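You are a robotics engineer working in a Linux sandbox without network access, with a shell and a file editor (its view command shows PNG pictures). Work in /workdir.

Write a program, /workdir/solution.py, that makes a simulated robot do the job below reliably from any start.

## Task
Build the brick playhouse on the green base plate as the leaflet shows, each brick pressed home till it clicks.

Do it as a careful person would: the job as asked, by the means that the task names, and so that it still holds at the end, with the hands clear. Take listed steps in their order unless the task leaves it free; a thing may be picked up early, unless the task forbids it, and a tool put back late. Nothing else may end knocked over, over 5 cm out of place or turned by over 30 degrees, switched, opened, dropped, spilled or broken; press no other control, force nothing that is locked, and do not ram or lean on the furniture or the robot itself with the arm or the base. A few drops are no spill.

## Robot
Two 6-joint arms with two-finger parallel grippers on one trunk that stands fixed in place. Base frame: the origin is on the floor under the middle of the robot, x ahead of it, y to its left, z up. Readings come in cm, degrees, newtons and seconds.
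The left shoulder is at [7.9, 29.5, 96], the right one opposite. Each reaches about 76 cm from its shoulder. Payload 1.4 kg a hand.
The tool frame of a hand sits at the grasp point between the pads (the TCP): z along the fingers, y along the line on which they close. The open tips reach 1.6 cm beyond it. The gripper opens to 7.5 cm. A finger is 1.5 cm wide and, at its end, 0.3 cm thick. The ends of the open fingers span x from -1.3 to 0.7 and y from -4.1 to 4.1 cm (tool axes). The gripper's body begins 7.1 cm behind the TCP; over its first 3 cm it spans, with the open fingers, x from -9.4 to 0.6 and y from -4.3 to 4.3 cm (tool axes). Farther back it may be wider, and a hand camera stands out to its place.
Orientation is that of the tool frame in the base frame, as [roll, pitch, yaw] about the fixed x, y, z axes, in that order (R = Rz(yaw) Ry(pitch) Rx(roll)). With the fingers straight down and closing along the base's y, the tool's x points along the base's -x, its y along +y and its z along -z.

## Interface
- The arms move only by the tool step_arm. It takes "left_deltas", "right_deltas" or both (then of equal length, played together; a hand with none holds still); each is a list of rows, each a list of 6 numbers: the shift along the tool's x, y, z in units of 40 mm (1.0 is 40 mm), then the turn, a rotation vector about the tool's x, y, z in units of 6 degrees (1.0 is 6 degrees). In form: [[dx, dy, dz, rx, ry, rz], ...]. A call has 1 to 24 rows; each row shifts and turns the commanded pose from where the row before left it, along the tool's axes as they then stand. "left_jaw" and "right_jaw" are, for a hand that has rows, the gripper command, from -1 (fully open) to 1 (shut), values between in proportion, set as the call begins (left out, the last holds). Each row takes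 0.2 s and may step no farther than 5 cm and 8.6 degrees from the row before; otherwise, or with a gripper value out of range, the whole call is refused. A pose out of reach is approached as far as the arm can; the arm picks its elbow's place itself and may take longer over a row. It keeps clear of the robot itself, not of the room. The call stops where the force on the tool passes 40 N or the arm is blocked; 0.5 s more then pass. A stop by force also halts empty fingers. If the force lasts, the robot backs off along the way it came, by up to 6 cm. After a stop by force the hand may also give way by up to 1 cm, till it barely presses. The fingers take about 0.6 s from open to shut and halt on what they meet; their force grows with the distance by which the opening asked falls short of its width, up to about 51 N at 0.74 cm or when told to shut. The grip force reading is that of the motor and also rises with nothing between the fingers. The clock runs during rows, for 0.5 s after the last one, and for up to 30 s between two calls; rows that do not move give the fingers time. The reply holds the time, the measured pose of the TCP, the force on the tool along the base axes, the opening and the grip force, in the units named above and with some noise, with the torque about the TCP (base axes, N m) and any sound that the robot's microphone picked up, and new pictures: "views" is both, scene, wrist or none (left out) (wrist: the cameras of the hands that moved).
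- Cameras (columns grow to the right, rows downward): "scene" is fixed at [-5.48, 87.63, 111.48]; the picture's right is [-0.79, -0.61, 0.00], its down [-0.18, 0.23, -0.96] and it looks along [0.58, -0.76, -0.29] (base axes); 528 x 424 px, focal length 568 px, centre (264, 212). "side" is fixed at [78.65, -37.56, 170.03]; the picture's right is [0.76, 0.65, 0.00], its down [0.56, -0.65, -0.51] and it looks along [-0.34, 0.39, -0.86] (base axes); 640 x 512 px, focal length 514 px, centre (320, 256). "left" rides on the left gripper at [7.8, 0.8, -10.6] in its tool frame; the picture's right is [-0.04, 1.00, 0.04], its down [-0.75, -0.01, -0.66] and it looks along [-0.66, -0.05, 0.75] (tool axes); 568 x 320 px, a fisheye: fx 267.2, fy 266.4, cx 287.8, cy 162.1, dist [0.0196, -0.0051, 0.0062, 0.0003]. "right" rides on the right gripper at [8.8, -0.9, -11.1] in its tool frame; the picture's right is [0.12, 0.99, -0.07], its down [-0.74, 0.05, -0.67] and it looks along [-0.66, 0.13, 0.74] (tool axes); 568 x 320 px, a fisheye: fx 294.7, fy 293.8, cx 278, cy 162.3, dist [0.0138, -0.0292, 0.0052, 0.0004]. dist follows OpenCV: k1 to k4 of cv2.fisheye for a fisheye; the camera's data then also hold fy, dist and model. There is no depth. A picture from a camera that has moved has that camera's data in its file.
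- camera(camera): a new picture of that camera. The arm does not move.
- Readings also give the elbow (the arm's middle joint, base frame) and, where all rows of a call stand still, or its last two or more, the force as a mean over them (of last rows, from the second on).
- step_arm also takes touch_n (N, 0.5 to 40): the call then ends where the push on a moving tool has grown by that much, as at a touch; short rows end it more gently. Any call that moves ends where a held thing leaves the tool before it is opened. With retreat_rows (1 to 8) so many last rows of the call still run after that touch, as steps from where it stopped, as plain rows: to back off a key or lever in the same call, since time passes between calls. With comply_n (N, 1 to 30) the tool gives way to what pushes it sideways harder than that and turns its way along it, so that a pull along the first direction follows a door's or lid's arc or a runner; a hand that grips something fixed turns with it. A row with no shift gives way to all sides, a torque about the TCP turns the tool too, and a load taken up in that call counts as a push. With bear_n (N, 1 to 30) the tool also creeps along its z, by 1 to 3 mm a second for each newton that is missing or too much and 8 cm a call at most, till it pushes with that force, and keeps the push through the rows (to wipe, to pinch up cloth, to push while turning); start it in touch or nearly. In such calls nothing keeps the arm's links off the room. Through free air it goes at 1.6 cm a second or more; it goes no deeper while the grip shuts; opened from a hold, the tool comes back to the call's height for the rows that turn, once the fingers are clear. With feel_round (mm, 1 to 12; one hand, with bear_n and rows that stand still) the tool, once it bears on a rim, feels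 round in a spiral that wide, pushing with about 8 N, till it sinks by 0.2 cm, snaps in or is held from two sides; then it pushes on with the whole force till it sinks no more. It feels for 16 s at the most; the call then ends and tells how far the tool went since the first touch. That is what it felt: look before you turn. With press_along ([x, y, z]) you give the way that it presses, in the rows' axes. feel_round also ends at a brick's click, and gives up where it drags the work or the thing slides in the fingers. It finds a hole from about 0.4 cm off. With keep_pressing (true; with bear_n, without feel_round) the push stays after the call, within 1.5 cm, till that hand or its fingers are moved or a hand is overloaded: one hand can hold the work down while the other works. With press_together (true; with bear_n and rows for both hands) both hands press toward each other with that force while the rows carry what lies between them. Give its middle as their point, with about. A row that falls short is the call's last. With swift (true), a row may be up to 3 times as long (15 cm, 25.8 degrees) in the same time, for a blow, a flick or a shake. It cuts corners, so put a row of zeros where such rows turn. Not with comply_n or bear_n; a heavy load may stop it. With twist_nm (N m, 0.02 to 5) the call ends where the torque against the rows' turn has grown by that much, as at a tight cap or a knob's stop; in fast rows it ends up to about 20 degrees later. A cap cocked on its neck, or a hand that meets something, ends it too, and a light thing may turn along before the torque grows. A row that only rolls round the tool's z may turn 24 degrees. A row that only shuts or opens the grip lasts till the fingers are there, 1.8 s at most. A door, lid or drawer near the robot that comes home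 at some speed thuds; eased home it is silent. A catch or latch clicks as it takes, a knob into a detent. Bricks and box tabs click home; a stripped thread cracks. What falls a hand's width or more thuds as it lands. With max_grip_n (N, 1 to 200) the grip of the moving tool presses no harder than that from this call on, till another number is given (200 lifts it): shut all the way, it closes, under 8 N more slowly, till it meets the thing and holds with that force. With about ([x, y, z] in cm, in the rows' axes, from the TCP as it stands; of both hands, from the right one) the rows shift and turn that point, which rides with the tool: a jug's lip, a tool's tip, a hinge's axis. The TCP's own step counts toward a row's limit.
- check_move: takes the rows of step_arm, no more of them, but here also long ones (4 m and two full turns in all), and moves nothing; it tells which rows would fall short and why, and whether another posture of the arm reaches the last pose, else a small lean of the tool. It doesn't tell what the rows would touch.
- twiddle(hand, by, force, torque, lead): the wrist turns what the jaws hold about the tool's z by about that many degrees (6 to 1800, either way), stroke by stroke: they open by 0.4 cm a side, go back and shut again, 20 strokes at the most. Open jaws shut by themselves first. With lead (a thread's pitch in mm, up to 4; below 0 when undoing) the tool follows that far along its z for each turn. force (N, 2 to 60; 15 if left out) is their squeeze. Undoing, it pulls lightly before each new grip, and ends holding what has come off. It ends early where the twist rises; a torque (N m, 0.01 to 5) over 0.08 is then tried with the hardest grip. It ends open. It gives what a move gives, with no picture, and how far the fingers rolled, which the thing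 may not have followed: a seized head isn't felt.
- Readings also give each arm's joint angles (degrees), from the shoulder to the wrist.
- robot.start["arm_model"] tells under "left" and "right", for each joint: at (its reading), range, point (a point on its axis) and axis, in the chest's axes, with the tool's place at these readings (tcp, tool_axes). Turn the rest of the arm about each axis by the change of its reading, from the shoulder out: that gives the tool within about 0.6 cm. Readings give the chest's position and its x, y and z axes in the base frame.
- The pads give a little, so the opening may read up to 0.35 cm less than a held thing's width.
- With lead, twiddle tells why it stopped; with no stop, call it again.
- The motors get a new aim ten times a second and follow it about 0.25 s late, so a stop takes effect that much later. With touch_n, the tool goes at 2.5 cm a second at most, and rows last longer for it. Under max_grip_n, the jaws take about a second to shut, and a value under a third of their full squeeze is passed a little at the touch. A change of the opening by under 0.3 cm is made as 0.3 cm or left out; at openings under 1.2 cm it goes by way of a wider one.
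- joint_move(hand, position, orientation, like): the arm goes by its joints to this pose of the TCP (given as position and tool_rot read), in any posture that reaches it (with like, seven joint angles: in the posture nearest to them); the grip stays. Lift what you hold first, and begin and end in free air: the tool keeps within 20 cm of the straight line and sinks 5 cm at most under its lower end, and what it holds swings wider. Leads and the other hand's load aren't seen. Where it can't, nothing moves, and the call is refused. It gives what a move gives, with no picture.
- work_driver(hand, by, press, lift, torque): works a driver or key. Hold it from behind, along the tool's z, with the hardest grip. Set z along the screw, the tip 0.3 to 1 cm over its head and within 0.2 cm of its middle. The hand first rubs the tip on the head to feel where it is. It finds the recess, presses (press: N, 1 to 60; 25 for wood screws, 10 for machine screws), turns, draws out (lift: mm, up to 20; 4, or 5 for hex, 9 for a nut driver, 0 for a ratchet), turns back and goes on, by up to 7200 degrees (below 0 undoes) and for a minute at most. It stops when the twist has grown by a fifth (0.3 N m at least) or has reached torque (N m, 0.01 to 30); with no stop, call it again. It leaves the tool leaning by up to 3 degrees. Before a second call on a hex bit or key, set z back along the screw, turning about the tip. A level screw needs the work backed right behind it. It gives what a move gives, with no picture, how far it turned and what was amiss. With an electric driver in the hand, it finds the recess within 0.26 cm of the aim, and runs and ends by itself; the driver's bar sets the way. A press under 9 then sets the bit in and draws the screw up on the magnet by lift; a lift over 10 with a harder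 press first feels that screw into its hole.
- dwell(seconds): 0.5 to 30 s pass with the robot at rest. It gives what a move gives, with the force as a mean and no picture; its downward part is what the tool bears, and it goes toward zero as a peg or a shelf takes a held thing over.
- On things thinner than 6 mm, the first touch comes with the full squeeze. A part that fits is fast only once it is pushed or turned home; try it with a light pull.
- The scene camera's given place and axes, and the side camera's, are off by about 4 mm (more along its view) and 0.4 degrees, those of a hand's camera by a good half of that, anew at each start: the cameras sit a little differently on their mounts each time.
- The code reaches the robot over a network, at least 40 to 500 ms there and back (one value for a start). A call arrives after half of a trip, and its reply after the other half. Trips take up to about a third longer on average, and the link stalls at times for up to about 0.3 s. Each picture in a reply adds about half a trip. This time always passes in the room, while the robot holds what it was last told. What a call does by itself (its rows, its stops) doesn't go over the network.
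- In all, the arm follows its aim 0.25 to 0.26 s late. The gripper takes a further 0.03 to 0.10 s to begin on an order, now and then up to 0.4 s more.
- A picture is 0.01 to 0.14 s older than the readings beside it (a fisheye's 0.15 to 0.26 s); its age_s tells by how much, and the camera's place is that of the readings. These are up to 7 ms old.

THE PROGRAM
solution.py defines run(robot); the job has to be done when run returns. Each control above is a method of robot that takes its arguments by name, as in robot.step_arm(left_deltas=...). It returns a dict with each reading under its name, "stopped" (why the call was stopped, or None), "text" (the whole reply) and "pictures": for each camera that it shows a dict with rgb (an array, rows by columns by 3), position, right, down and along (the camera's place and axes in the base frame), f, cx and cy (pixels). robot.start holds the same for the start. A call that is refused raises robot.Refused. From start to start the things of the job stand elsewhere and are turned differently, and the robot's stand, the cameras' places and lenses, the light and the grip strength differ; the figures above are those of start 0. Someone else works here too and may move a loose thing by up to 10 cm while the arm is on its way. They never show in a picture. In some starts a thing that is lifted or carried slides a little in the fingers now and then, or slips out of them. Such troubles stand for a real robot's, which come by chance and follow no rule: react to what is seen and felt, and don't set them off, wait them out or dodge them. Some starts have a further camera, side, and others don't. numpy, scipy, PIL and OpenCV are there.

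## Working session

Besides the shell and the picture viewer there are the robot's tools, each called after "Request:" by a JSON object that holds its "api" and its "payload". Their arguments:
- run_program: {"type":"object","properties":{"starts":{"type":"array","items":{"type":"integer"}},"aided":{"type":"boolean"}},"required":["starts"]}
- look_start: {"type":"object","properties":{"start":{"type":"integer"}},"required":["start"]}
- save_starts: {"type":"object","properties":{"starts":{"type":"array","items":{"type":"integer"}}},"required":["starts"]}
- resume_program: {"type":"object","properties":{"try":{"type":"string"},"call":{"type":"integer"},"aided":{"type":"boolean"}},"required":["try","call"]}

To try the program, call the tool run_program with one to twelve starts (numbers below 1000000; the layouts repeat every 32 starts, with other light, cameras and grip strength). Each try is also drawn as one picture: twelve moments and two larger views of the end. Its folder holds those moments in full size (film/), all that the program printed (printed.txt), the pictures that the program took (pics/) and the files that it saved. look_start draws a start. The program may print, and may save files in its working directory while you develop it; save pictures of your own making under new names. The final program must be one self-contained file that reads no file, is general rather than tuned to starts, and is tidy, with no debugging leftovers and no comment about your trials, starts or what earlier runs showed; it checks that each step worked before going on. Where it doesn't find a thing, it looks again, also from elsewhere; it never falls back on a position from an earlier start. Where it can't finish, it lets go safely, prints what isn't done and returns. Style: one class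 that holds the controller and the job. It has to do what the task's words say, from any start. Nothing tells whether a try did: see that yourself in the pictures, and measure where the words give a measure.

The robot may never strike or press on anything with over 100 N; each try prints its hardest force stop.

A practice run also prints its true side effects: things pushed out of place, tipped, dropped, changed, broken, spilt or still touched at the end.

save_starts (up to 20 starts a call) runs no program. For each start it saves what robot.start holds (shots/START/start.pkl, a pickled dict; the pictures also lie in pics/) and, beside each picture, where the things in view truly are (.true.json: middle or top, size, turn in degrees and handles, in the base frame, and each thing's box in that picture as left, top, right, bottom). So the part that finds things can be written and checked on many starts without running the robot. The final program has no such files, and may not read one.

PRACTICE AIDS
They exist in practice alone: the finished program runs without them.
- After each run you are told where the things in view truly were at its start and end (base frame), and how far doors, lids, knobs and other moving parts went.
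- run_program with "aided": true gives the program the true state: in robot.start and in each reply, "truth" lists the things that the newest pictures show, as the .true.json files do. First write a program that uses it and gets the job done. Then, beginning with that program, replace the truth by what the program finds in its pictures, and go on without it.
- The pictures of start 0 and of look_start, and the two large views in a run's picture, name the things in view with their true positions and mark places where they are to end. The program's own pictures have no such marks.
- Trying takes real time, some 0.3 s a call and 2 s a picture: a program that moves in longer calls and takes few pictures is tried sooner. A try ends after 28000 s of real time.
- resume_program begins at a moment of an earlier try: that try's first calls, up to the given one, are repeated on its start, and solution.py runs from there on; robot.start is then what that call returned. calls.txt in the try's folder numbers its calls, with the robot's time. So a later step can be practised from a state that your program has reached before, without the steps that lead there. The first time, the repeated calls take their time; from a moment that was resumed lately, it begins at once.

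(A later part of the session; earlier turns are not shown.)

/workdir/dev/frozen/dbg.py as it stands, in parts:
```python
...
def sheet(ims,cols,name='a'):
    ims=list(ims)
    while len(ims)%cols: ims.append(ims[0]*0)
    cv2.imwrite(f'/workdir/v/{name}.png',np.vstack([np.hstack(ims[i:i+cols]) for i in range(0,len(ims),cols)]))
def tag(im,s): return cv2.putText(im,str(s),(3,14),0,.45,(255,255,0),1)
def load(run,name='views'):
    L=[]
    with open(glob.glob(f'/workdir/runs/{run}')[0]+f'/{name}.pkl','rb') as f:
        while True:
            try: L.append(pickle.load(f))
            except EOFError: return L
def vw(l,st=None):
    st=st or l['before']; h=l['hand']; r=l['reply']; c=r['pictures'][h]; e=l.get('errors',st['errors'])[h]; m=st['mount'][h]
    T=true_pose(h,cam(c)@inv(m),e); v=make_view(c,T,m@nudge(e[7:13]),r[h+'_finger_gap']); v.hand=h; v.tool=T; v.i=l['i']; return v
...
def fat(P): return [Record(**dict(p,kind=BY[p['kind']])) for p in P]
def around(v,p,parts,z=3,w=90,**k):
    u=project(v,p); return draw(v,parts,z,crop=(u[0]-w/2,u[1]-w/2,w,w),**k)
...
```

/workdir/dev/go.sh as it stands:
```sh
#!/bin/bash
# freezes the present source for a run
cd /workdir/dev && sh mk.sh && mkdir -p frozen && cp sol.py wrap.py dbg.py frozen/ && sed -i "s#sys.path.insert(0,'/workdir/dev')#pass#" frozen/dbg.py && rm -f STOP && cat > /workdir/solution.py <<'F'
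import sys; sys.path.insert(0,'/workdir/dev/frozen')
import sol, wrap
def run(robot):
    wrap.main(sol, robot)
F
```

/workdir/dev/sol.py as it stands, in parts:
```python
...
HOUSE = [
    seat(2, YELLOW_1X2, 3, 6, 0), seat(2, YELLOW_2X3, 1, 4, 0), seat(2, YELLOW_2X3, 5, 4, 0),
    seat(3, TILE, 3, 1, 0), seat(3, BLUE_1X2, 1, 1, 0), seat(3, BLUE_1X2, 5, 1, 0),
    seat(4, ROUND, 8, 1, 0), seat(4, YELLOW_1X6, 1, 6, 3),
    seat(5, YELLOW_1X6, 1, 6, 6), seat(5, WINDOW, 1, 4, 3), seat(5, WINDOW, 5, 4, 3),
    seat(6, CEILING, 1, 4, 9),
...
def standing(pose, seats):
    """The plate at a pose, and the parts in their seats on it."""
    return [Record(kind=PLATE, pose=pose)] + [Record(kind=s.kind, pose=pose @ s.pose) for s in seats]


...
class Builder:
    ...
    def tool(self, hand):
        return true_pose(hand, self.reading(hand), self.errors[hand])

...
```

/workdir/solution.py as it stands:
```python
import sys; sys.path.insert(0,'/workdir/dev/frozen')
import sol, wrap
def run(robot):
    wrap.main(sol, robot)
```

Request:
{"api": "resume_program", "payload": {"try": "039_start360", "call": 586, "aided": true}}

```text
start 360: the program ran to its end; ended at 1447 s after 84 calls; force stops 1, the hardest at 42 N; side effects: none; picture: runs/041_start360/film.png
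truly, at the start (base frame, cm): green base plate middle [52.8, 3.3, 76.0], turned -110.0 degrees; yellow two-by-three brick middle [59.3, -27.3, 76.6], turned -109.0 degrees; yellow two-by-three brick middle [59.2, 32.7, 76.6], turned 144.0 degrees; yellow one-by-two brick middle [55.0, 44.6, 76.6], turned -66.0 degrees; grey two-by-two building tile middle [34.9, -15.7, 75.4], turned -110.0 degrees; blue one-by-two brick middle [45.7, 53.8, 75.7], turned 37.0 degrees; blue one-by-two brick middle [37.0, 24.9, 75.7], turned 6.0 degrees; yellow one-by-six brick middle [34.3, -20.0, 76.4], turned 179.0 degrees; red round brick middle [54.6, -41.0, 75.7], turned -128.0 degrees; yellow one-by-six brick middle [46.6, -11.7, 76.6], turned -11.0 degrees; white one-by-two window frame middle [45.5, 36.5, 77.6], turned -78.0 degrees; white one-by-two window frame middle [41.3, 11.3, 77.6], turned -18.0 degrees; white three-by-six building plate middle [50.4, 25.1, 76.0], turned 81.0 degrees; yellow two-by-three brick middle [41.5, -29.7, 76.6], turned -111.0 degrees; orange two-by-three sloped brick middle [58.5, -10.9, 76.6], turned 42.0 degrees; orange two-by-three sloped brick middle [57.7, 40.2, 76.6], turned 125.0 degrees
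truly, at the end (base frame, cm): green base plate middle [44.6, -1.1, 76.0], turned -94.0 degrees; yellow two-by-three brick middle [42.3, 0.6, 77.3], turned 176.0 degrees; yellow two-by-three brick middle [42.1, -2.5, 83.7], turned -4.0 degrees; yellow one-by-two brick middle [40.5, -2.4, 77.3], turned 86.0 degrees; grey two-by-two building tile middle [47.7, -2.9, 76.4], turned 176.0 degrees; blue one-by-two brick middle [48.7, 0.2, 77.3], turned -94.0 degrees; blue one-by-two brick middle [48.3, -6.2, 77.3], turned 86.0 degrees; yellow one-by-six brick middle [40.5, -2.4, 79.2], turned -94.0 degrees; red round brick middle [48.3, 5.0, 77.3], turned 86.0 degrees; yellow one-by-six brick middle [40.5, -2.4, 81.1], turned 86.0 degrees; white one-by-two window frame middle [43.5, -5.8, 80.1], turned 86.0 degrees; white one-by-two window frame middle [43.9, 0.5, 80.1], turned 86.0 degrees; white three-by-six building plate middle [42.1, -2.5, 82.4], turned 86.0 degrees; yellow two-by-three brick middle [41.9, -5.7, 77.3], turned -4.0 degrees; orange two-by-three sloped brick middle [58.6, -10.9, 76.6], turned 42.0 degrees; orange two-by-three sloped brick middle [57.8, 40.2, 76.6], turned 125.0 degrees
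built 14
```

```bash
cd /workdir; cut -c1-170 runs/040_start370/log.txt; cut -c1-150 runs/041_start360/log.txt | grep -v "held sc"
```

```text
[43|17] === 0 step 1 t 120.5 cpu 0 min 1.6
[43|17] site [58.71 15.54] -85 -> [48.9  14.05] 71 [788.78 342.64  23.21] 1
[43|17] pick white window [44.04 13.16 76.24] lean 0 sc 0.94
[48|18]   grip left sc 0.93 slant 0 miss [-0.03  0.07 -0.06] {}
[51|19]   held sc 0.83 [-0.12 -0.13 -0.02 -0.    0.12 -0.  ] gap 3.07
[51|19]   put down [40.98 57.65 74.4 ] lean 0 tip 0
[54|20]   held sc 0.84 [-0.01  0.01  0.01  0.    0.07  0.  ] gap 3.07
step 1: the base plate has not come along; trying again
[74|22] site [58.39 15.37] -85 -> [46.29  6.08] 71 [788.56 341.98  16.03] 2
[74|22] pick yellow 2x3 brick [38.18  3.74 75.6 ] lean 0 sc 0.91
[83|23]   grip right sc 0.89 slant 0 miss [ 0.1   0.08 -0.09] {'right': -0.07}
[86|24]   held sc 0.75 [-0.13 -0.19 -0.22  0.   -0.3  -0.01] gap 3.07
[86|24]   put down [40.08 -9.84 74.43] lean 0 tip 0
[88|25]   held sc 0.80 [ 0.01  0.01 -0.01  0.   -0.02 -0.01] gap 3.07
[92|25] pick yellow 1x6 brick [42.85  0.86 75.29] lean 0 sc 0.95
[100|26]   grip left sc 0.95 slant 0 miss [-0.   -0.1  -0.02] {'right': -0.07, 'left': -0.19}
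[103|27]   held sc 0.79 [-0.06 -0.15  0.01 -0.01 -0.25 -0.01] gap 1.48
[103|27]   put down [40.74 39.66 74.43] lean 0 tip 0
[105|28]   held sc 0.86 [-0.    0.    0.   -0.01  0.04  0.03] gap 1.46
[126|30] slid [47.27  6.62] -107
[127|30] END built 0 t 286.0 cpu 9 MB 401
[586|178] === 13 orange slope t 1242.0 cpu 1 min 40.1
[589|179]   seat [-0.48 -0.18  4.06] aside [0.07 0.48] rot [-0.   0.5 -0.7] Fz -0.4
[591|180]   seat [-0.05 -0.26  0.45] aside [0.19 0.03] rot [ 0.2 -4.5  0.3] Fz 3.8
[592|181]   seat [ 0.04 -0.18  0.37] aside [ 0.16 -0.06] rot [-0.4  0.9  0.2] Fz 4.5
[593|182]   seat [-0.01 -0.16  0.35] aside [ 0.15 -0.01] rot [-0.1  0.6  0.1] Fz 5.6
[594|183]   seat [-0.06 -0.12  0.36] aside [0.11 0.05] rot [-0.2  0.7  0. ] Fz 4.9
[595|184]   seat [-0.07 -0.1   0.37] aside [0.08 0.07] rot [0.1 0.3 0.2] Fz 6.0
[596|185]   seat [-0.04 -0.12  0.35] aside [0.11 0.03] rot [-0.1  0.4 -0.1] Fz 5.1
[597|186]   seat [ 0.03 -0.08  0.46] aside [ 0.01 -0.03] rot [ 0.  -0.3 -0.3] Fz 5.3
[598|187]   seat [ 0.01 -0.12  0.38] aside [ 0.09 -0.02] rot [ 1.  -0.4 -0.4] Fz 3.0
[599|188]   seat [-0.07 -0.12  0.37] aside [0.1  0.06] rot [-0.3  0.4  0.2] Fz 5.2
[600|189]   seat [-0.01 -0.1   0.37] aside [0.08 0.  ] rot [-0.1  0.2 -0.2] Fz 5.4
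[601|190]   seat [-0.01 -0.1   0.38] aside [0.08 0.  ] rot [ 1.2 -0.5 -0.4] Fz 5.0
[602|191]   seat [-0.09 -0.11  0.34] aside [0.11 0.08] rot [0.  0.3 0.4] Fz 6.7
[603|192]   seat [ 0.04 -0.01  0.52] aside [-0.1  -0.03] rot [-0.  -0.2 -0.3] Fz 7.1
[604|193]   seat [ 0.02 -0.12  0.34] aside [ 0.11 -0.03] rot [ 0.1  0.  -0.3] Fz 4.2
[605|194]   seat [0.23 0.03 0.63] aside [-0.19 -0.21] rot [ 0.6 -0.4  0. ] Fz 5.0
[606|195]   seat [0.28 0.05 0.65] aside [-0.21 -0.26] rot [ 0.5 -0.7  0.1] Fz 7.5
[607|196]   seat [-0.07 -0.12  0.36] aside [0.11 0.06] rot [-0.1  0.3  0.1] Fz 5.6
[608|197]   seat [-0.04 -0.11  0.33] aside [0.11 0.03] rot [-0.1  0.4 -0. ] Fz 5.0
[609|198]   seat [-0.04 -0.1   0.34] aside [0.1  0.04] rot [-0.1  0.  -0. ] Fz 6.4
[610|199]   seat [-0.04 -0.1   0.37] aside [0.08 0.03] rot [ 1.2 -0.6 -0.4] Fz 6.0
[611|200]   seat [-0.05 -0.1   0.34] aside [0.1  0.04] rot [-0.2  0.1  0. ] Fz 4.5
[612|200]   engaged True [] slant 0
[616|202]   off 0.32 [-0.3  -0.2   0.52] right slant 9
[622|204]   off 0.31 [-0.27 -0.19  0.39] right slant 9
[628|206]   off 0.31 [-0.28 -0.2   0.4 ] right slant 9
[634|208]   off 0.31 [-0.29 -0.18  0.34] right slant 9
[640|210]   off 0.29 [-0.25 -0.2   0.4 ] right slant 10
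   !! stopped stopped in row 16 (right hand): the force on the tool passed its limit at 42 N (the readings are from after the stop); the commanded pos
[645|212]   off 0.35 [-0.28 -0.24  0.4 ] right slant 9
step 7: the orange slope has not clicked; trying again
[645|212] pick orange slope [41.3  -6.46 84.01] lean 3 sc 0.75
[652|213]   grip right sc 0.85 slant 13 miss [-0.02  0.08  0.03] {'right': -0.11, 'left': 0.05}
[656|215]   STICKS False
[660|217]   seat [0.04 0.19 3.34] aside [-0.45 -0.02] rot [ 0.  -0.8 -0.4] Fz -0.3
[663|218]   seat [0.27 0.   0.38] aside [-0.08 -0.27] rot [ 0.6 -0.2  0.1] Fz 4.0
[664|219]   seat [0.02 0.07 0.29] aside [-0.04 -0.02] rot [ 0.5 -0.   0.3] Fz 3.7
[665|219]      heard click
[665|219]   engaged True ['click'] slant 12
[669|220]   due 0 HOME ['click'] 0
[670|220] END built 14 t 1446.7 cpu 11 MB 205
```

```bash
cd /workdir; grep -A1 "grip right" runs/039_start360/log.txt | grep held | cut -c1-90 | head -20; cat > /tmp/t4.py <<'EOF'
import sys; sys.path.insert(0,'/workdir/dev')
from dbg import *
L=load('041_start360'); ims=[]
D={l['i']:l for l in L}
for i in (178,188,199,201,216,218):
    l=D[i]; st=D[i+1]['before']; v=vw(l)
    house=standing(l['plate'],HOUSE[:13]); P=list(house[1:])
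    h=st['held'] or l['before']['held']
    if h: h=fat([h])[0]; P.append(Record(kind=h.kind,pose=v.tool@h.pose))
    p=(l['plate']@HOUSE[13].pose)[:3,3]
    ims.append(tag(around(v,p,P,z=2.6,w=170,label=False,mask=False),i))
sheet(ims,3)
EOF
python /tmp/t4.py
```

```text
[50|19]   held sc 0.75 [-0.2   0.05 -0.16 -0.01 -0.    0.01] gap 3.07
[66|23]   held sc 0.80 [-0.22 -0.03  0.14  0.   -0.04  0.03] gap 1.45
[126|36]   held sc 0.85 [ 0.04 -0.01  0.05  0.01 -0.06 -0.01] gap 4.67
[161|51]   held sc 0.81 [ 0.19  0.02  0.25 -0.01 -0.22  0.02] gap 3.07
[175|54]   held sc 0.75 [-0.08  0.02  0.08  0.   -0.27 -0.  ] gap 4.67
[204|61]   held sc 0.75 [-0.3   0.    0.07  0.01  2.69 -0.02] gap 3.07
[249|75]   held sc 0.75 [-0.11  0.07  0.11  0.   -0.34 -0.  ] gap 1.48
[307|92]   held sc 0.75 [-0.09  0.04 -0.09  0.   -0.02 -1.93] gap 3.04
[358|103]   held sc 0.75 [-0.08 -0.11  0.01  0.   -0.19  0.03] gap 1.48
[396|116]   held sc 0.78 [ 0.05 -0.16  0.08 -0.   -0.15  0.05] gap 1.48
[445|129]   held sc 0.86 [ 0.1  -0.13  0.09 -0.01 -0.09  0.  ] gap 3.07
[461|132]   held sc 0.88 [ 0.06 -0.1   0.05 -0.01 -0.18  0.01] gap 3.07
[586|178]   held sc 0.78 [ 0.14  0.07  0.01  0.    0.31 -0.  ] gap 4.67
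[767|259]   held sc 0.80 [-0.22 -0.1   0.22 -0.   -0.47  0.01] gap 4.67
[790|265]   held sc 0.75 [ 0.04 -0.11  0.04  0.    0.42 -0.  ] gap 4.67
```

View /workdir/v/a.png

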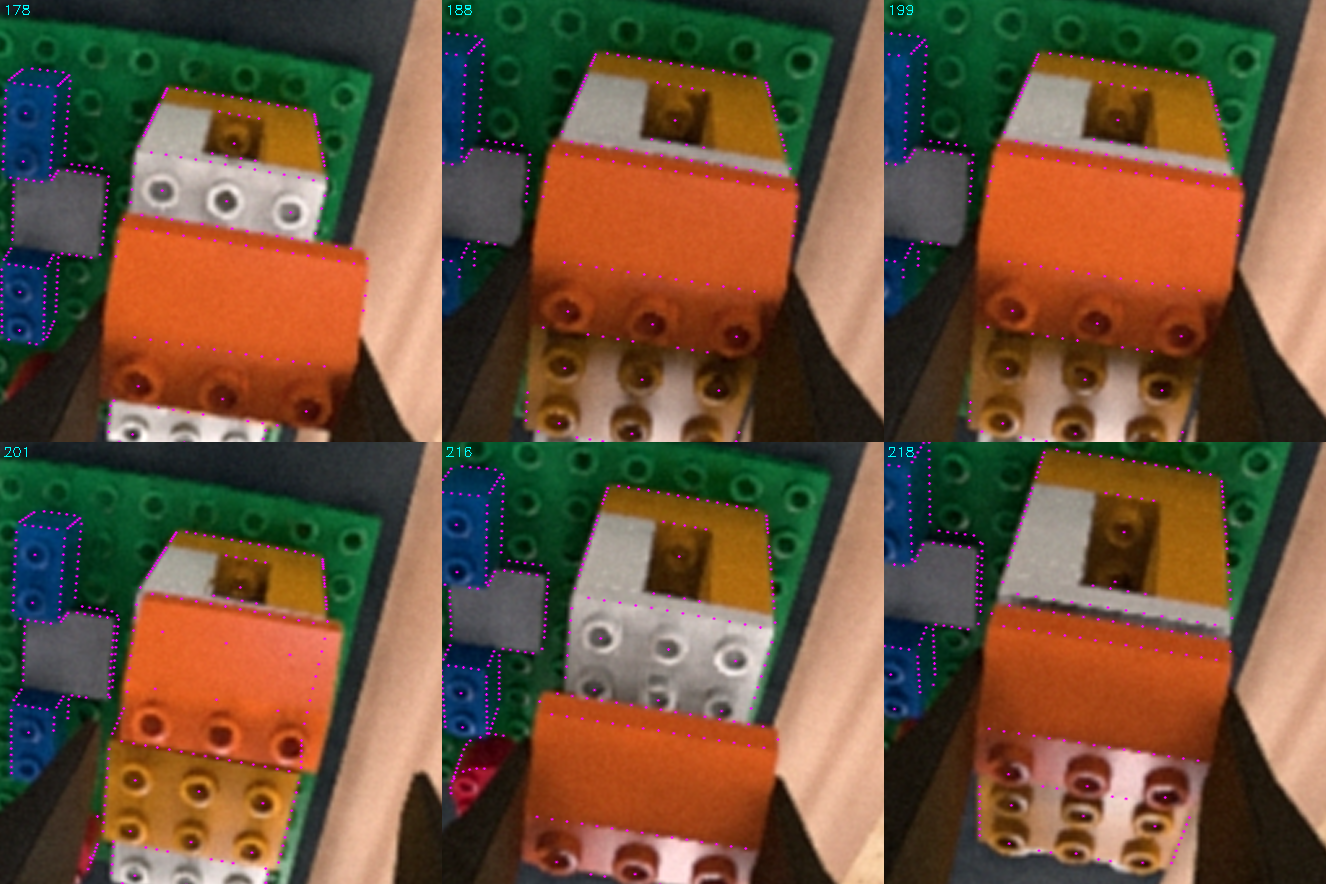

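```bash
cd /workdir; cp dev/sol.py dev/sol_042.py; sh dev/go.sh
```

```text
(no output)
```

Request:
{"api": "run_program", "payload": {"starts": [362,363,364,365,366,367,368,371,372,373,374,376], "aided": true}}

```text
start 362: the program ran to its end; ended at 1783 s after 730 calls; force stops 2, the hardest at 42 N; side effects: none; picture: runs/042_start362/film.png
truly, at the start (base frame, cm): green base plate middle [51.2, 3.1, 74.7], turned -97.0 degrees; yellow two-by-three brick middle [50.7, 39.9, 75.3], turned 160.0 degrees; yellow two-by-three brick middle [49.0, 32.3, 75.3], turned 94.0 degrees; yellow one-by-two brick middle [33.6, 40.6, 75.3], turned 141.0 degrees; grey two-by-two building tile middle [53.8, -35.7, 74.4], turned 49.0 degrees; blue one-by-two brick middle [44.2, 37.3, 75.3], turned -120.0 degrees; blue one-by-two brick middle [31.7, 23.8, 75.3], turned 50.0 degrees; yellow one-by-six brick middle [42.8, -26.5, 75.3], turned -67.0 degrees; red round brick middle [36.4, -36.4, 75.3], turned 107.0 degrees; yellow one-by-six brick middle [34.4, -15.6, 75.3], turned 115.0 degrees; white one-by-two window frame middle [34.4, 32.9, 76.3], turned 161.0 degrees; white one-by-two window frame middle [33.5, 16.7, 76.3], turned -124.0 degrees; white three-by-six building plate middle [43.5, 21.2, 74.7], turned 99.0 degrees; yellow two-by-three brick middle [52.7, -17.0, 75.3], turned 151.0 degrees; orange two-by-three sloped brick middle [50.7, -28.7, 75.3], turned -162.0 degrees; orange two-by-three sloped brick middle [52.5, -48.0, 74.4], turned -138.0 degrees
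truly, at the end (base frame, cm): green base plate middle [44.0, 1.2, 74.7], turned -127.0 degrees; yellow two-by-three brick middle [39.2, -1.2, 75.9], turned -37.0 degrees; yellow two-by-three brick middle [43.1, 3.9, 75.9], turned 143.0 degrees; yellow one-by-two brick middle [39.9, 2.3, 75.9], turned 53.0 degrees; grey two-by-two building tile middle [45.7, -2.0, 75.1], turned -37.0 degrees; blue one-by-two brick middle [44.4, -5.0, 76.0], turned -127.0 degrees; blue one-by-two brick middle [48.2, 0.1, 75.9], turned 53.0 degrees; yellow one-by-six brick middle [39.9, 2.3, 77.9], turned 53.0 degrees; red round brick middle [50.4, 4.4, 75.9], turned 53.0 degrees; yellow one-by-six brick middle [39.9, 2.3, 79.8], turned -127.0 degrees; white one-by-two window frame middle [44.8, 2.6, 79.0], turned 53.0 degrees; white one-by-two window frame middle [40.4, -2.1, 78.9], turned -127.0 degrees; white three-by-six building plate middle [35.9, 23.6, 74.7], turned -99.0 degrees; yellow two-by-three brick middle [52.7, -17.0, 75.3], turned 151.0 degrees; orange two-by-three sloped brick middle [50.7, -28.7, 75.3], turned -162.0 degrees; orange two-by-three sloped brick middle [52.5, -48.0, 74.4], turned -138.0 degrees
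built 11

start 363: the program ran to its end; ended at 1356 s after 623 calls; force stops 0; side effects: none; picture: runs/042_start363/film.png
truly, at the start (base frame, cm): green base plate middle [46.0, 9.7, 74.4], turned 3.0 degrees; yellow two-by-three brick middle [38.2, 50.2, 74.7], turned -19.0 degrees; yellow two-by-three brick middle [52.5, 35.1, 75.1], turned -178.0 degrees; yellow one-by-two brick middle [51.3, 49.6, 75.1], turned 111.0 degrees; grey two-by-two building tile middle [32.5, -13.0, 73.3], turned 108.0 degrees; blue one-by-two brick middle [41.3, 55.7, 74.2], turned 109.0 degrees; blue one-by-two brick middle [66.0, 17.6, 75.1], turned -176.0 degrees; yellow one-by-six brick middle [39.3, -28.0, 75.1], turned 64.0 degrees; red round brick middle [57.1, -25.6, 75.1], turned 3.0 degrees; yellow one-by-six brick middle [41.4, -11.8, 75.1], turned 21.0 degrees; white one-by-two window frame middle [42.3, 36.5, 76.0], turned 77.0 degrees; white one-by-two window frame middle [34.9, 24.3, 75.1], turned -25.0 degrees; white three-by-six building plate middle [51.4, 28.1, 74.4], turned 25.0 degrees; yellow two-by-three brick middle [52.6, -33.8, 75.1], turned 96.0 degrees; orange two-by-three sloped brick middle [58.5, 45.9, 75.1], turned 79.0 degrees; orange two-by-three sloped brick middle [45.0, -36.4, 74.7], turned -152.0 degrees
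truly, at the end (base frame, cm): green base plate middle [46.1, 9.9, 74.4], turned 2.0 degrees; yellow two-by-three brick middle [41.2, 12.2, 75.7], turned -88.0 degrees; yellow two-by-three brick middle [44.4, 12.3, 82.1], turned 92.0 degrees; yellow one-by-two brick middle [44.4, 13.9, 75.7], turned 2.0 degrees; grey two-by-two building tile middle [44.7, 6.7, 74.9], turned -178.0 degrees; blue one-by-two brick middle [41.5, 5.8, 75.7], turned 2.0 degrees; blue one-by-two brick middle [47.9, 6.0, 75.7], turned -178.0 degrees; yellow one-by-six brick middle [44.4, 13.9, 79.6], turned -178.0 degrees; red round brick middle [52.7, 7.0, 75.7], turned -88.0 degrees; yellow one-by-six brick middle [44.4, 13.9, 77.7], turned -178.0 degrees; white one-by-two window frame middle [47.7, 10.8, 78.6], turned 2.0 degrees; white one-by-two window frame middle [41.3, 10.6, 78.6], turned -178.0 degrees; white three-by-six building plate middle [44.4, 12.3, 80.9], turned 2.0 degrees; yellow two-by-three brick middle [47.6, 12.4, 75.7], turned 92.0 degrees; orange two-by-three sloped brick middle [41.3, 12.2, 82.1], turned -178.0 degrees; orange two-by-three sloped brick middle [42.9, 12.2, 84.1], turned -178.0 degrees
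built 18

start 364: the program ran to its end; ended at 1053 s after 504 calls; force stops 0; side effects: none; picture: runs/042_start364/film.png
truly, at the start (base frame, cm): green base plate middle [37.8, 2.5, 75.1], turned 172.0 degrees; yellow two-by-three brick middle [48.7, 17.7, 75.7], turned -120.0 degrees; yellow two-by-three brick middle [29.8, 33.8, 75.7], turned -128.0 degrees; yellow one-by-two brick middle [46.3, 46.3, 75.7], turned -44.0 degrees; grey two-by-two building tile middle [44.0, -20.0, 74.9], turned -107.0 degrees; blue one-by-two brick middle [31.6, 44.2, 75.7], turned 173.0 degrees; blue one-by-two brick middle [46.5, 24.3, 75.7], turned -92.0 degrees; yellow one-by-six brick middle [36.3, -37.1, 75.7], turned -115.0 degrees; red round brick middle [54.0, -27.2, 75.7], turned -114.0 degrees; yellow one-by-six brick middle [36.9, -14.5, 75.7], turned 69.0 degrees; white one-by-two window frame middle [47.1, 35.9, 76.7], turned 84.0 degrees; white one-by-two window frame middle [31.3, 18.2, 76.7], turned -131.0 degrees; white three-by-six building plate middle [39.5, 18.6, 75.1], turned 92.0 degrees; yellow two-by-three brick middle [45.1, 42.3, 75.7], turned -173.0 degrees; orange two-by-three sloped brick middle [40.4, 33.6, 75.7], turned 79.0 degrees; orange two-by-three sloped brick middle [30.2, -28.6, 75.3], turned -80.0 degrees
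truly, at the end (base frame, cm): green base plate middle [40.2, 3.5, 75.1], turned 172.0 degrees; yellow two-by-three brick middle [39.0, 6.1, 82.8], turned 82.0 degrees; yellow two-by-three brick middle [42.1, 5.6, 76.4], turned -98.0 degrees; yellow one-by-two brick middle [39.2, 7.6, 76.4], turned 172.0 degrees; grey two-by-two building tile middle [38.2, 0.5, 75.5], turned -8.0 degrees; blue one-by-two brick middle [34.9, 0.1, 76.4], turned 172.0 degrees; blue one-by-two brick middle [41.2, -0.7, 76.4], turned -8.0 degrees; yellow one-by-six brick middle [39.2, 7.6, 78.3], turned 172.0 degrees; red round brick middle [46.1, -0.6, 76.4], turned 172.0 degrees; yellow one-by-six brick middle [39.2, 7.6, 80.2], turned -8.0 degrees; white one-by-two window frame middle [35.6, 4.9, 79.2], turned -8.0 degrees; white one-by-two window frame middle [41.9, 4.0, 79.2], turned 172.0 degrees; white three-by-six building plate middle [38.9, 6.1, 81.5], turned -8.0 degrees; yellow two-by-three brick middle [35.8, 6.5, 76.4], turned 82.0 degrees; orange two-by-three sloped brick middle [42.1, 5.6, 82.8], turned -8.0 degrees; orange two-by-three sloped brick middle [35.8, 6.5, 82.8], turned 172.0 degrees
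built 18

start 365: the program ran to its end; ended at 1484 s after 673 calls; force stops 1, the hardest at 40 N; side effects: none; picture: runs/042_start365/film.png
truly, at the start (base frame, cm): green base plate middle [44.6, -18.0, 76.1], turned -1.0 degrees; yellow two-by-three brick middle [58.7, -23.0, 76.7], turned 68.0 degrees; yellow two-by-three brick middle [52.6, 15.6, 76.7], turned -150.0 degrees; yellow one-by-two brick middle [48.2, 33.7, 75.8], turned 145.0 degrees; grey two-by-two building tile middle [39.5, -37.8, 75.9], turned 30.0 degrees; blue one-by-two brick middle [37.4, 24.8, 76.7], turned -159.0 degrees; blue one-by-two brick middle [31.4, -11.1, 76.7], turned 134.0 degrees; yellow one-by-six brick middle [50.6, -49.9, 76.7], turned -141.0 degrees; red round brick middle [38.6, -46.5, 76.7], turned 155.0 degrees; yellow one-by-six brick middle [33.5, -29.4, 76.7], turned 89.0 degrees; white one-by-two window frame middle [36.6, 19.0, 77.7], turned -54.0 degrees; white one-by-two window frame middle [49.5, 1.0, 77.7], turned 168.0 degrees; white three-by-six building plate middle [38.4, 4.4, 76.1], turned -65.0 degrees; yellow two-by-three brick middle [43.8, 14.8, 76.7], turned 45.0 degrees; orange two-by-three sloped brick middle [57.7, -30.4, 76.7], turned 77.0 degrees; orange two-by-three sloped brick middle [26.6, -46.0, 76.4], turned -159.0 degrees
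truly, at the end (base frame, cm): green base plate middle [38.4, -8.4, 76.1], turned 83.0 degrees; yellow two-by-three brick middle [35.8, -9.7, 83.8], turned 173.0 degrees; yellow two-by-three brick middle [35.4, -12.9, 77.3], turned 173.0 degrees; yellow one-by-two brick middle [34.2, -9.5, 77.3], turned 83.0 degrees; grey two-by-two building tile middle [41.4, -10.4, 76.5], turned 83.0 degrees; blue one-by-two brick middle [41.8, -13.7, 77.3], turned 83.0 degrees; blue one-by-two brick middle [42.5, -7.3, 77.3], turned -97.0 degrees; yellow one-by-six brick middle [34.2, -9.5, 81.2], turned -97.0 degrees; red round brick middle [42.3, -2.4, 77.4], turned 173.0 degrees; yellow one-by-six brick middle [34.2, -9.5, 79.3], turned 83.0 degrees; white one-by-two window frame middle [37.0, -13.1, 80.2], turned 83.0 degrees; white one-by-two window frame middle [37.8, -6.7, 80.2], turned 83.0 degrees; white three-by-six building plate middle [35.8, -9.7, 82.5], turned -97.0 degrees; yellow two-by-three brick middle [36.2, -6.5, 77.3], turned -7.0 degrees; orange two-by-three sloped brick middle [36.0, -8.1, 85.7], turned 83.0 degrees; orange two-by-three sloped brick middle [35.4, -12.9, 83.8], turned -97.0 degrees
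built 18

start 366: the program ran to its end; ended at 1128 s after 487 calls; force stops 0; side effects: none; picture: runs/042_start366/film.png
truly, at the start (base frame, cm): green base plate middle [41.0, 1.6, 75.1], turned 168.0 degrees; yellow two-by-three brick middle [42.9, 42.6, 75.7], turned 112.0 degrees; yellow two-by-three brick middle [40.7, -16.0, 75.7], turned -138.0 degrees; yellow one-by-two brick middle [33.4, 48.1, 74.8], turned -144.0 degrees; grey two-by-two building tile middle [44.1, -42.2, 74.5], turned -125.0 degrees; blue one-by-two brick middle [37.8, 49.6, 74.8], turned -89.0 degrees; blue one-by-two brick middle [54.5, 14.8, 75.7], turned -126.0 degrees; yellow one-by-six brick middle [51.9, -23.9, 75.7], turned -94.0 degrees; red round brick middle [32.2, -29.9, 75.7], turned 95.0 degrees; yellow one-by-six brick middle [35.1, -16.7, 75.7], turned -123.0 degrees; white one-by-two window frame middle [25.9, 35.9, 76.7], turned 67.0 degrees; white one-by-two window frame middle [28.8, 17.3, 76.7], turned 76.0 degrees; white three-by-six building plate middle [37.6, 20.1, 75.1], turned 133.0 degrees; yellow two-by-three brick middle [46.4, -28.8, 75.7], turned -65.0 degrees; orange two-by-three sloped brick middle [35.0, 32.3, 75.7], turned 136.0 degrees; orange two-by-three sloped brick middle [46.8, 21.6, 75.7], turned 172.0 degrees
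truly, at the end (base frame, cm): green base plate middle [41.8, 2.2, 75.1], turned 168.0 degrees; yellow two-by-three brick middle [37.6, 5.6, 76.4], turned 78.0 degrees; yellow two-by-three brick middle [40.7, 4.9, 82.8], turned -102.0 degrees; yellow one-by-two brick middle [41.1, 6.5, 76.4], turned -12.0 degrees; grey two-by-two building tile middle [39.5, -0.6, 75.5], turned -102.0 degrees; blue one-by-two brick middle [36.2, -0.6, 76.4], turned 167.0 degrees; blue one-by-two brick middle [42.5, -2.0, 76.4], turned 168.0 degrees; yellow one-by-six brick middle [41.1, 6.5, 78.3], turned 168.0 degrees; red round brick middle [47.3, -2.3, 76.4], turned -12.0 degrees; yellow one-by-six brick middle [41.1, 6.5, 80.2], turned 167.0 degrees; white one-by-two window frame middle [43.5, 2.7, 79.3], turned -12.0 degrees; white one-by-two window frame middle [37.2, 4.0, 79.3], turned -12.0 degrees; white three-by-six building plate middle [40.7, 4.9, 81.5], turned 168.0 degrees; yellow two-by-three brick middle [43.8, 4.2, 76.4], turned -103.0 degrees; orange two-by-three sloped brick middle [37.6, 5.6, 82.8], turned 168.0 degrees; orange two-by-three sloped brick middle [39.2, 5.2, 84.7], turned 168.0 degrees
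built 18

start 367: the program ran to its end; ended at 1550 s after 663 calls; force stops 0; side effects: none; picture: runs/042_start367/film.png
truly, at the start (base frame, cm): green base plate middle [46.2, -1.3, 75.0], turned -13.0 degrees; yellow two-by-three brick middle [52.9, 33.2, 75.3], turned 148.0 degrees; yellow two-by-three brick middle [35.1, 18.3, 75.6], turned 152.0 degrees; yellow one-by-two brick middle [39.5, -12.8, 75.6], turned 44.0 degrees; grey two-by-two building tile middle [56.8, -42.4, 74.8], turned -20.0 degrees; blue one-by-two brick middle [42.9, 31.2, 75.6], turned 17.0 degrees; blue one-by-two brick middle [49.1, 25.4, 75.6], turned -137.0 degrees; yellow one-by-six brick middle [33.7, -46.6, 75.6], turned 9.0 degrees; red round brick middle [55.3, -24.6, 75.6], turned 170.0 degrees; yellow one-by-six brick middle [38.0, -29.6, 75.6], turned -172.0 degrees; white one-by-two window frame middle [31.5, 24.4, 75.7], turned -32.0 degrees; white one-by-two window frame middle [58.2, -5.3, 76.6], turned 128.0 degrees; white three-by-six building plate middle [33.7, 7.7, 75.0], turned -69.0 degrees; yellow two-by-three brick middle [44.7, 18.5, 75.6], turned 113.0 degrees; orange two-by-three sloped brick middle [31.7, -26.3, 75.5], turned -84.0 degrees; orange two-by-three sloped brick middle [32.5, -38.7, 75.6], turned 27.0 degrees
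truly, at the end (base frame, cm): green base plate middle [45.6, -0.6, 75.0], turned -12.0 degrees; yellow two-by-three brick middle [47.7, 1.4, 76.3], turned 78.0 degrees; yellow two-by-three brick middle [44.6, 2.0, 82.7], turned 78.0 degrees; yellow one-by-two brick middle [44.9, 3.6, 76.3], turned 168.0 degrees; grey two-by-two building tile middle [43.4, -3.4, 75.4], turned 78.0 degrees; blue one-by-two brick middle [46.4, -4.9, 76.3], turned -12.0 degrees; blue one-by-two brick middle [40.1, -3.6, 76.3], turned 168.0 degrees; yellow one-by-six brick middle [44.9, 3.6, 80.1], turned -12.0 degrees; red round brick middle [51.3, -5.1, 76.3], turned 78.0 degrees; yellow one-by-six brick middle [44.9, 3.6, 78.2], turned 168.0 degrees; white one-by-two window frame middle [41.1, 1.1, 79.1], turned 168.0 degrees; white one-by-two window frame middle [47.4, -0.2, 79.1], turned 168.0 degrees; white three-by-six building plate middle [44.6, 2.0, 81.4], turned 168.0 degrees; yellow two-by-three brick middle [41.4, 2.7, 76.3], turned 78.0 degrees; orange two-by-three sloped brick middle [41.4, 2.7, 82.7], turned 168.0 degrees; orange two-by-three sloped brick middle [43.0, 2.4, 84.6], turned 168.0 degrees
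built 18

start 368: the program ran to its end; ended at 1283 s after 586 calls; force stops 0; side effects: none; picture: runs/042_start368/film.png
truly, at the start (base frame, cm): green base plate middle [51.7, -3.1, 76.0], turned 119.0 degrees; yellow two-by-three brick middle [37.6, 25.1, 76.7], turned 8.0 degrees; yellow two-by-three brick middle [32.5, 2.6, 76.7], turned -68.0 degrees; yellow one-by-two brick middle [32.7, 35.5, 76.7], turned 157.0 degrees; grey two-by-two building tile middle [49.4, -36.6, 75.8], turned 178.0 degrees; blue one-by-two brick middle [30.8, 45.0, 75.8], turned 49.0 degrees; blue one-by-two brick middle [28.2, -0.9, 75.8], turned 128.0 degrees; yellow one-by-six brick middle [33.6, -33.2, 76.7], turned -39.0 degrees; red round brick middle [56.3, -31.4, 76.7], turned -107.0 degrees; yellow one-by-six brick middle [37.9, -20.5, 76.7], turned -124.0 degrees; white one-by-two window frame middle [27.2, 29.4, 76.7], turned -84.0 degrees; white one-by-two window frame middle [46.8, 19.8, 77.6], turned -39.0 degrees; white three-by-six building plate middle [37.3, 16.7, 76.0], turned -7.0 degrees; yellow two-by-three brick middle [54.6, -17.1, 76.7], turned 112.0 degrees; orange two-by-three sloped brick middle [48.2, -29.4, 76.7], turned -156.0 degrees; orange two-by-three sloped brick middle [47.6, -46.2, 76.3], turned -118.0 degrees
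truly, at the end (base frame, cm): green base plate middle [39.5, -0.5, 76.0], turned 112.0 degrees; yellow two-by-three brick middle [37.9, -2.9, 83.7], turned 22.0 degrees; yellow two-by-three brick middle [39.1, -5.9, 77.3], turned 22.0 degrees; yellow one-by-two brick middle [36.4, -3.5, 77.3], turned 112.0 degrees; grey two-by-two building tile middle [43.1, -0.9, 76.4], turned -158.0 degrees; blue one-by-two brick middle [42.6, 2.4, 77.3], turned -68.0 degrees; blue one-by-two brick middle [45.0, -3.5, 77.3], turned -68.0 degrees; yellow one-by-six brick middle [36.4, -3.5, 81.1], turned 112.0 degrees; red round brick middle [40.1, 6.6, 77.3], turned -68.0 degrees; yellow one-by-six brick middle [36.4, -3.5, 79.2], turned -68.0 degrees; white one-by-two window frame middle [38.2, 0.6, 80.2], turned -68.0 degrees; white one-by-two window frame middle [40.5, -5.3, 80.2], turned -68.0 degrees; white three-by-six building plate middle [37.9, -2.9, 82.4], turned -68.0 degrees; yellow two-by-three brick middle [36.7, 0.0, 77.3], turned -158.0 degrees; orange two-by-three sloped brick middle [38.5, -4.4, 85.6], turned -68.0 degrees; orange two-by-three sloped brick middle [39.1, -5.9, 83.7], turned -68.0 degrees
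built 18

start 371: the program ran to its end; ended at 1315 s after 576 calls; force stops 0; side effects: none; picture: runs/042_start371/film.png
truly, at the start (base frame, cm): green base plate middle [40.8, 8.7, 75.0], turned 157.0 degrees; yellow two-by-three brick middle [55.3, 22.8, 75.6], turned 110.0 degrees; yellow two-by-three brick middle [48.3, 38.3, 75.6], turned -83.0 degrees; yellow one-by-two brick middle [29.0, 49.0, 75.6], turned -31.0 degrees; grey two-by-two building tile middle [53.9, -24.2, 74.7], turned 86.0 degrees; blue one-by-two brick middle [36.2, 44.9, 75.6], turned -109.0 degrees; blue one-by-two brick middle [36.1, 31.1, 75.6], turned -113.0 degrees; yellow one-by-six brick middle [32.7, -23.4, 74.3], turned 120.0 degrees; red round brick middle [30.5, 23.8, 75.6], turned -177.0 degrees; yellow one-by-six brick middle [39.9, -12.5, 75.6], turned 24.0 degrees; white one-by-two window frame middle [30.4, 39.8, 76.6], turned 106.0 degrees; white one-by-two window frame middle [26.6, 32.0, 74.3], turned -108.0 degrees; white three-by-six building plate middle [45.5, 27.5, 75.0], turned -133.0 degrees; yellow two-by-three brick middle [32.0, -13.9, 75.1], turned -53.0 degrees; orange two-by-three sloped brick middle [47.1, 48.3, 75.6], turned -28.0 degrees; orange two-by-three sloped brick middle [55.2, -4.0, 75.6], turned 113.0 degrees
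truly, at the end (base frame, cm): green base plate middle [41.3, 8.7, 75.0], turned 157.0 degrees; yellow two-by-three brick middle [41.8, 5.8, 82.6], turned -113.0 degrees; yellow two-by-three brick middle [44.8, 4.6, 76.2], turned -113.0 degrees; yellow one-by-two brick middle [41.2, 4.4, 76.2], turned -23.0 degrees; grey two-by-two building tile middle [44.0, 11.0, 75.4], turned -113.0 degrees; blue one-by-two brick middle [47.3, 10.5, 76.2], turned 157.0 degrees; blue one-by-two brick middle [41.4, 13.0, 76.2], turned 157.0 degrees; yellow one-by-six brick middle [41.2, 4.4, 80.1], turned -23.0 degrees; red round brick middle [36.6, 14.1, 76.2], turned -113.0 degrees; yellow one-by-six brick middle [41.2, 4.4, 78.2], turned -23.0 degrees; white one-by-two window frame middle [45.4, 6.1, 79.1], turned 157.0 degrees; white one-by-two window frame middle [39.5, 8.6, 79.1], turned 157.0 degrees; white three-by-six building plate middle [41.8, 5.8, 81.4], turned 157.0 degrees; yellow two-by-three brick middle [38.9, 7.1, 76.2], turned 67.0 degrees; orange two-by-three sloped brick middle [44.8, 4.6, 82.6], turned -23.0 degrees; orange two-by-three sloped brick middle [40.4, 6.5, 84.6], turned 157.0 degrees
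built 18

start 372: the program ran to its end; ended at 1370 s after 600 calls; force stops 0; side effects: none; picture: runs/042_start372/film.png
truly, at the start (base frame, cm): green base plate middle [48.1, 10.8, 75.8], turned -175.0 degrees; yellow two-by-three brick middle [40.1, 40.1, 76.4], turned 166.0 degrees; yellow two-by-three brick middle [50.7, -31.6, 76.4], turned 14.0 degrees; yellow one-by-two brick middle [30.6, 51.6, 76.0], turned 97.0 degrees; grey two-by-two building tile middle [37.3, -12.0, 75.6], turned 150.0 degrees; blue one-by-two brick middle [45.0, 45.0, 76.4], turned -140.0 degrees; blue one-by-two brick middle [49.3, 29.8, 76.4], turned -173.0 degrees; yellow one-by-six brick middle [35.6, -31.2, 76.4], turned -146.0 degrees; red round brick middle [50.2, -21.8, 76.4], turned -174.0 degrees; yellow one-by-six brick middle [32.1, -8.8, 76.4], turned 91.0 degrees; white one-by-two window frame middle [27.0, 50.6, 76.5], turned -79.0 degrees; white one-by-two window frame middle [34.5, 18.1, 77.4], turned 30.0 degrees; white three-by-six building plate middle [41.1, 26.9, 75.8], turned -9.0 degrees; yellow two-by-three brick middle [34.1, 11.2, 76.4], turned -162.0 degrees; orange two-by-three sloped brick middle [53.0, -8.4, 76.4], turned -70.0 degrees; orange two-by-three sloped brick middle [31.9, -23.0, 76.4], turned -39.0 degrees
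truly, at the end (base frame, cm): green base plate middle [40.1, 4.3, 75.8], turned -106.0 degrees; yellow two-by-three brick middle [38.2, 6.5, 77.0], turned 164.0 degrees; yellow two-by-three brick middle [37.3, 3.4, 83.5], turned -16.0 degrees; yellow one-by-two brick middle [35.8, 3.8, 77.0], turned 74.0 degrees; grey two-by-two building tile middle [42.7, 1.9, 76.2], turned 164.0 degrees; blue one-by-two brick middle [42.6, -1.4, 77.1], turned -106.0 degrees; blue one-by-two brick middle [44.4, 4.7, 77.1], turned -106.0 degrees; yellow one-by-six brick middle [35.8, 3.8, 80.9], turned -106.0 degrees; red round brick middle [44.9, 9.5, 77.1], turned -16.0 degrees; yellow one-by-six brick middle [35.8, 3.8, 79.0], turned 74.0 degrees; white one-by-two window frame middle [39.7, 6.0, 79.9], turned -106.0 degrees; white one-by-two window frame middle [38.0, -0.1, 79.9], turned 74.0 degrees; white three-by-six building plate middle [37.3, 3.4, 82.2], turned -106.0 degrees; yellow two-by-three brick middle [36.4, 0.3, 77.0], turned 164.0 degrees; orange two-by-three sloped brick middle [37.8, 4.9, 85.4], turned 74.0 degrees; orange two-by-three sloped brick middle [38.2, 6.5, 83.4], turned 74.0 degrees
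built 18

start 373: the program ran to its end; ended at 1154 s after 573 calls; force stops 0; side effects: none; picture: runs/042_start373/film.png
truly, at the start (base frame, cm): green base plate middle [37.7, -0.1, 75.9], turned 82.0 degrees; yellow two-by-three brick middle [53.4, 37.4, 76.5], turned 105.0 degrees; yellow two-by-three brick middle [42.5, 32.5, 76.5], turned 40.0 degrees; yellow one-by-two brick middle [47.6, 47.6, 75.6], turned 135.0 degrees; grey two-by-two building tile middle [51.4, -23.2, 75.7], turned -59.0 degrees; blue one-by-two brick middle [40.7, 47.0, 75.2], turned 19.0 degrees; blue one-by-two brick middle [29.7, 24.1, 75.6], turned 161.0 degrees; yellow one-by-six brick middle [37.1, -28.3, 76.5], turned 15.0 degrees; red round brick middle [42.5, -19.1, 76.5], turned 5.0 degrees; yellow one-by-six brick middle [34.6, -17.3, 76.5], turned -121.0 degrees; white one-by-two window frame middle [36.4, 29.0, 77.5], turned 29.0 degrees; white one-by-two window frame middle [28.6, 12.7, 76.6], turned 123.0 degrees; white three-by-six building plate middle [51.8, 8.2, 75.9], turned -9.0 degrees; yellow two-by-three brick middle [26.9, -20.3, 76.2], turned 29.0 degrees; orange two-by-three sloped brick middle [53.4, -11.4, 76.5], turned -176.0 degrees; orange two-by-three sloped brick middle [44.3, -34.1, 76.5], turned -101.0 degrees
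truly, at the end (base frame, cm): green base plate middle [37.1, -0.1, 75.9], turned 83.0 degrees; yellow two-by-three brick middle [34.5, -1.4, 83.6], turned 173.0 degrees; yellow two-by-three brick middle [34.1, -4.6, 77.2], turned -7.0 degrees; yellow one-by-two brick middle [33.0, -1.2, 77.2], turned 83.0 degrees; grey two-by-two building tile middle [40.1, -2.1, 76.3], turned -7.0 degrees; blue one-by-two brick middle [41.3, 1.0, 77.2], turned -97.0 degrees; blue one-by-two brick middle [40.5, -5.4, 77.2], turned 83.0 degrees; yellow one-by-six brick middle [33.0, -1.2, 79.1], turned 83.0 degrees; red round brick middle [41.1, 5.8, 77.2], turned -97.0 degrees; yellow one-by-six brick middle [33.0, -1.2, 81.0], turned -97.0 degrees; white one-by-two window frame middle [35.7, -4.8, 80.0], turned 83.0 degrees; white one-by-two window frame middle [36.5, 1.6, 80.0], turned 83.0 degrees; white three-by-six building plate middle [34.5, -1.4, 82.3], turned -97.0 degrees; yellow two-by-three brick middle [34.9, 1.8, 77.2], turned 173.0 degrees; orange two-by-three sloped brick middle [34.3, -3.0, 85.5], turned -97.0 degrees; orange two-by-three sloped brick middle [34.9, 1.8, 83.6], turned 83.0 degrees
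built 18

start 374: the program ran to its end; ended at 1578 s after 694 calls; force stops 1, the hardest at 40 N; side effects: none; picture: runs/042_start374/film.png
truly, at the start (base frame, cm): green base plate middle [57.6, -6.3, 74.7], turned -157.0 degrees; yellow two-by-three brick middle [38.5, -39.3, 75.3], turned 96.0 degrees; yellow two-by-three brick middle [51.9, 28.5, 75.3], turned 111.0 degrees; yellow one-by-two brick middle [62.8, 41.2, 75.3], turned -17.0 degrees; grey two-by-two building tile middle [54.0, -26.3, 74.5], turned 16.0 degrees; blue one-by-two brick middle [46.3, 41.8, 75.3], turned -104.0 degrees; blue one-by-two brick middle [63.3, 19.7, 75.3], turned 68.0 degrees; yellow one-by-six brick middle [44.9, -35.1, 75.3], turned -65.0 degrees; red round brick middle [40.7, -22.4, 75.3], turned -68.0 degrees; yellow one-by-six brick middle [46.5, -16.5, 75.3], turned -94.0 degrees; white one-by-two window frame middle [42.5, 38.6, 75.4], turned -78.0 degrees; white one-by-two window frame middle [41.7, 7.2, 76.3], turned 129.0 degrees; white three-by-six building plate middle [52.5, 18.2, 74.7], turned -77.0 degrees; yellow two-by-three brick middle [35.6, -29.7, 74.9], turned -104.0 degrees; orange two-by-three sloped brick middle [63.7, 37.7, 75.3], turned -80.0 degrees; orange two-by-three sloped brick middle [51.0, -20.1, 75.3], turned 153.0 degrees
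truly, at the end (base frame, cm): green base plate middle [46.8, 0.0, 74.7], turned -98.0 degrees; yellow two-by-three brick middle [43.8, -4.4, 76.0], turned 172.0 degrees; yellow two-by-three brick middle [44.7, 1.9, 76.0], turned -8.0 degrees; yellow one-by-two brick middle [42.6, -1.0, 76.0], turned -98.0 degrees; grey two-by-two building tile middle [49.8, -2.0, 75.1], turned 82.0 degrees; blue one-by-two brick middle [50.1, -5.3, 76.0], turned 82.0 degrees; blue one-by-two brick middle [51.0, 1.0, 76.0], turned -98.0 degrees; yellow one-by-six brick middle [42.6, -1.0, 77.9], turned 82.0 degrees; red round brick middle [50.9, 5.9, 76.0], turned 82.0 degrees; yellow one-by-six brick middle [42.6, -1.0, 79.8], turned -98.0 degrees; white one-by-two window frame middle [45.3, -4.6, 78.9], turned 82.0 degrees; white one-by-two window frame middle [46.2, 1.7, 78.9], turned 82.0 degrees; white three-by-six building plate middle [44.2, -1.2, 81.1], turned -98.0 degrees; yellow two-by-three brick middle [44.2, -1.2, 82.4], turned 172.0 degrees; orange two-by-three sloped brick middle [44.7, 1.9, 84.3], turned 82.0 degrees; orange two-by-three sloped brick middle [43.8, -4.4, 82.4], turned -98.0 degrees
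built 18

start 376: the program ran to its end; ended at 1406 s after 657 calls; force stops 0; side effects: none; picture: runs/042_start376/film.png
truly, at the start (base frame, cm): green base plate middle [42.6, 5.8, 75.1], turned -84.0 degrees; yellow two-by-three brick middle [26.6, 48.1, 74.9], turned -103.0 degrees; yellow two-by-three brick middle [46.6, 47.8, 75.4], turned -116.0 degrees; yellow one-by-two brick middle [37.0, 50.2, 74.9], turned -118.0 degrees; grey two-by-two building tile middle [23.1, -18.4, 74.0], turned 35.0 degrees; blue one-by-two brick middle [39.9, 39.2, 75.8], turned 165.0 degrees; blue one-by-two brick middle [41.9, 26.2, 75.8], turned -174.0 degrees; yellow one-by-six brick middle [43.7, -31.6, 75.8], turned 151.0 degrees; red round brick middle [43.1, -19.3, 75.8], turned 169.0 degrees; yellow one-by-six brick middle [32.9, -12.3, 75.8], turned -95.0 degrees; white one-by-two window frame middle [28.7, 35.4, 76.7], turned -145.0 degrees; white one-by-two window frame middle [24.9, 30.3, 75.8], turned 72.0 degrees; white three-by-six building plate middle [27.5, 8.9, 75.1], turned 69.0 degrees; yellow two-by-three brick middle [23.2, -29.2, 75.3], turned 81.0 degrees; orange two-by-three sloped brick middle [23.4, -12.5, 75.4], turned 108.0 degrees; orange two-by-three sloped brick middle [32.6, -27.3, 75.8], turned -33.0 degrees
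truly, at the end (base frame, cm): green base plate middle [42.5, 7.1, 75.1], turned -84.0 degrees; yellow two-by-three brick middle [40.6, 2.0, 76.4], turned -174.0 degrees; yellow two-by-three brick middle [39.9, 8.4, 76.4], turned -174.0 degrees; yellow one-by-two brick middle [38.7, 5.1, 76.4], turned 96.0 degrees; grey two-by-two building tile middle [45.8, 5.8, 75.6], turned -174.0 degrees; blue one-by-two brick middle [46.3, 9.1, 76.4], turned 96.0 degrees; blue one-by-two brick middle [47.0, 2.7, 76.4], turned 96.0 degrees; yellow one-by-six brick middle [38.7, 5.1, 80.3], turned -84.0 degrees; red round brick middle [45.0, 13.8, 76.4], turned -174.0 degrees; yellow one-by-six brick middle [38.7, 5.1, 78.3], turned -84.0 degrees; white one-by-two window frame middle [42.2, 2.2, 79.3], turned -84.0 degrees; white one-by-two window frame middle [41.5, 8.6, 79.3], turned 96.0 degrees; white three-by-six building plate middle [40.3, 5.2, 81.5], turned 96.0 degrees; yellow two-by-three brick middle [40.3, 5.2, 82.8], turned 6.0 degrees; orange two-by-three sloped brick middle [40.4, 3.6, 84.7], turned -84.0 degrees; orange two-by-three sloped brick middle [39.9, 8.4, 82.8], turned 96.0 degrees
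built 18
```

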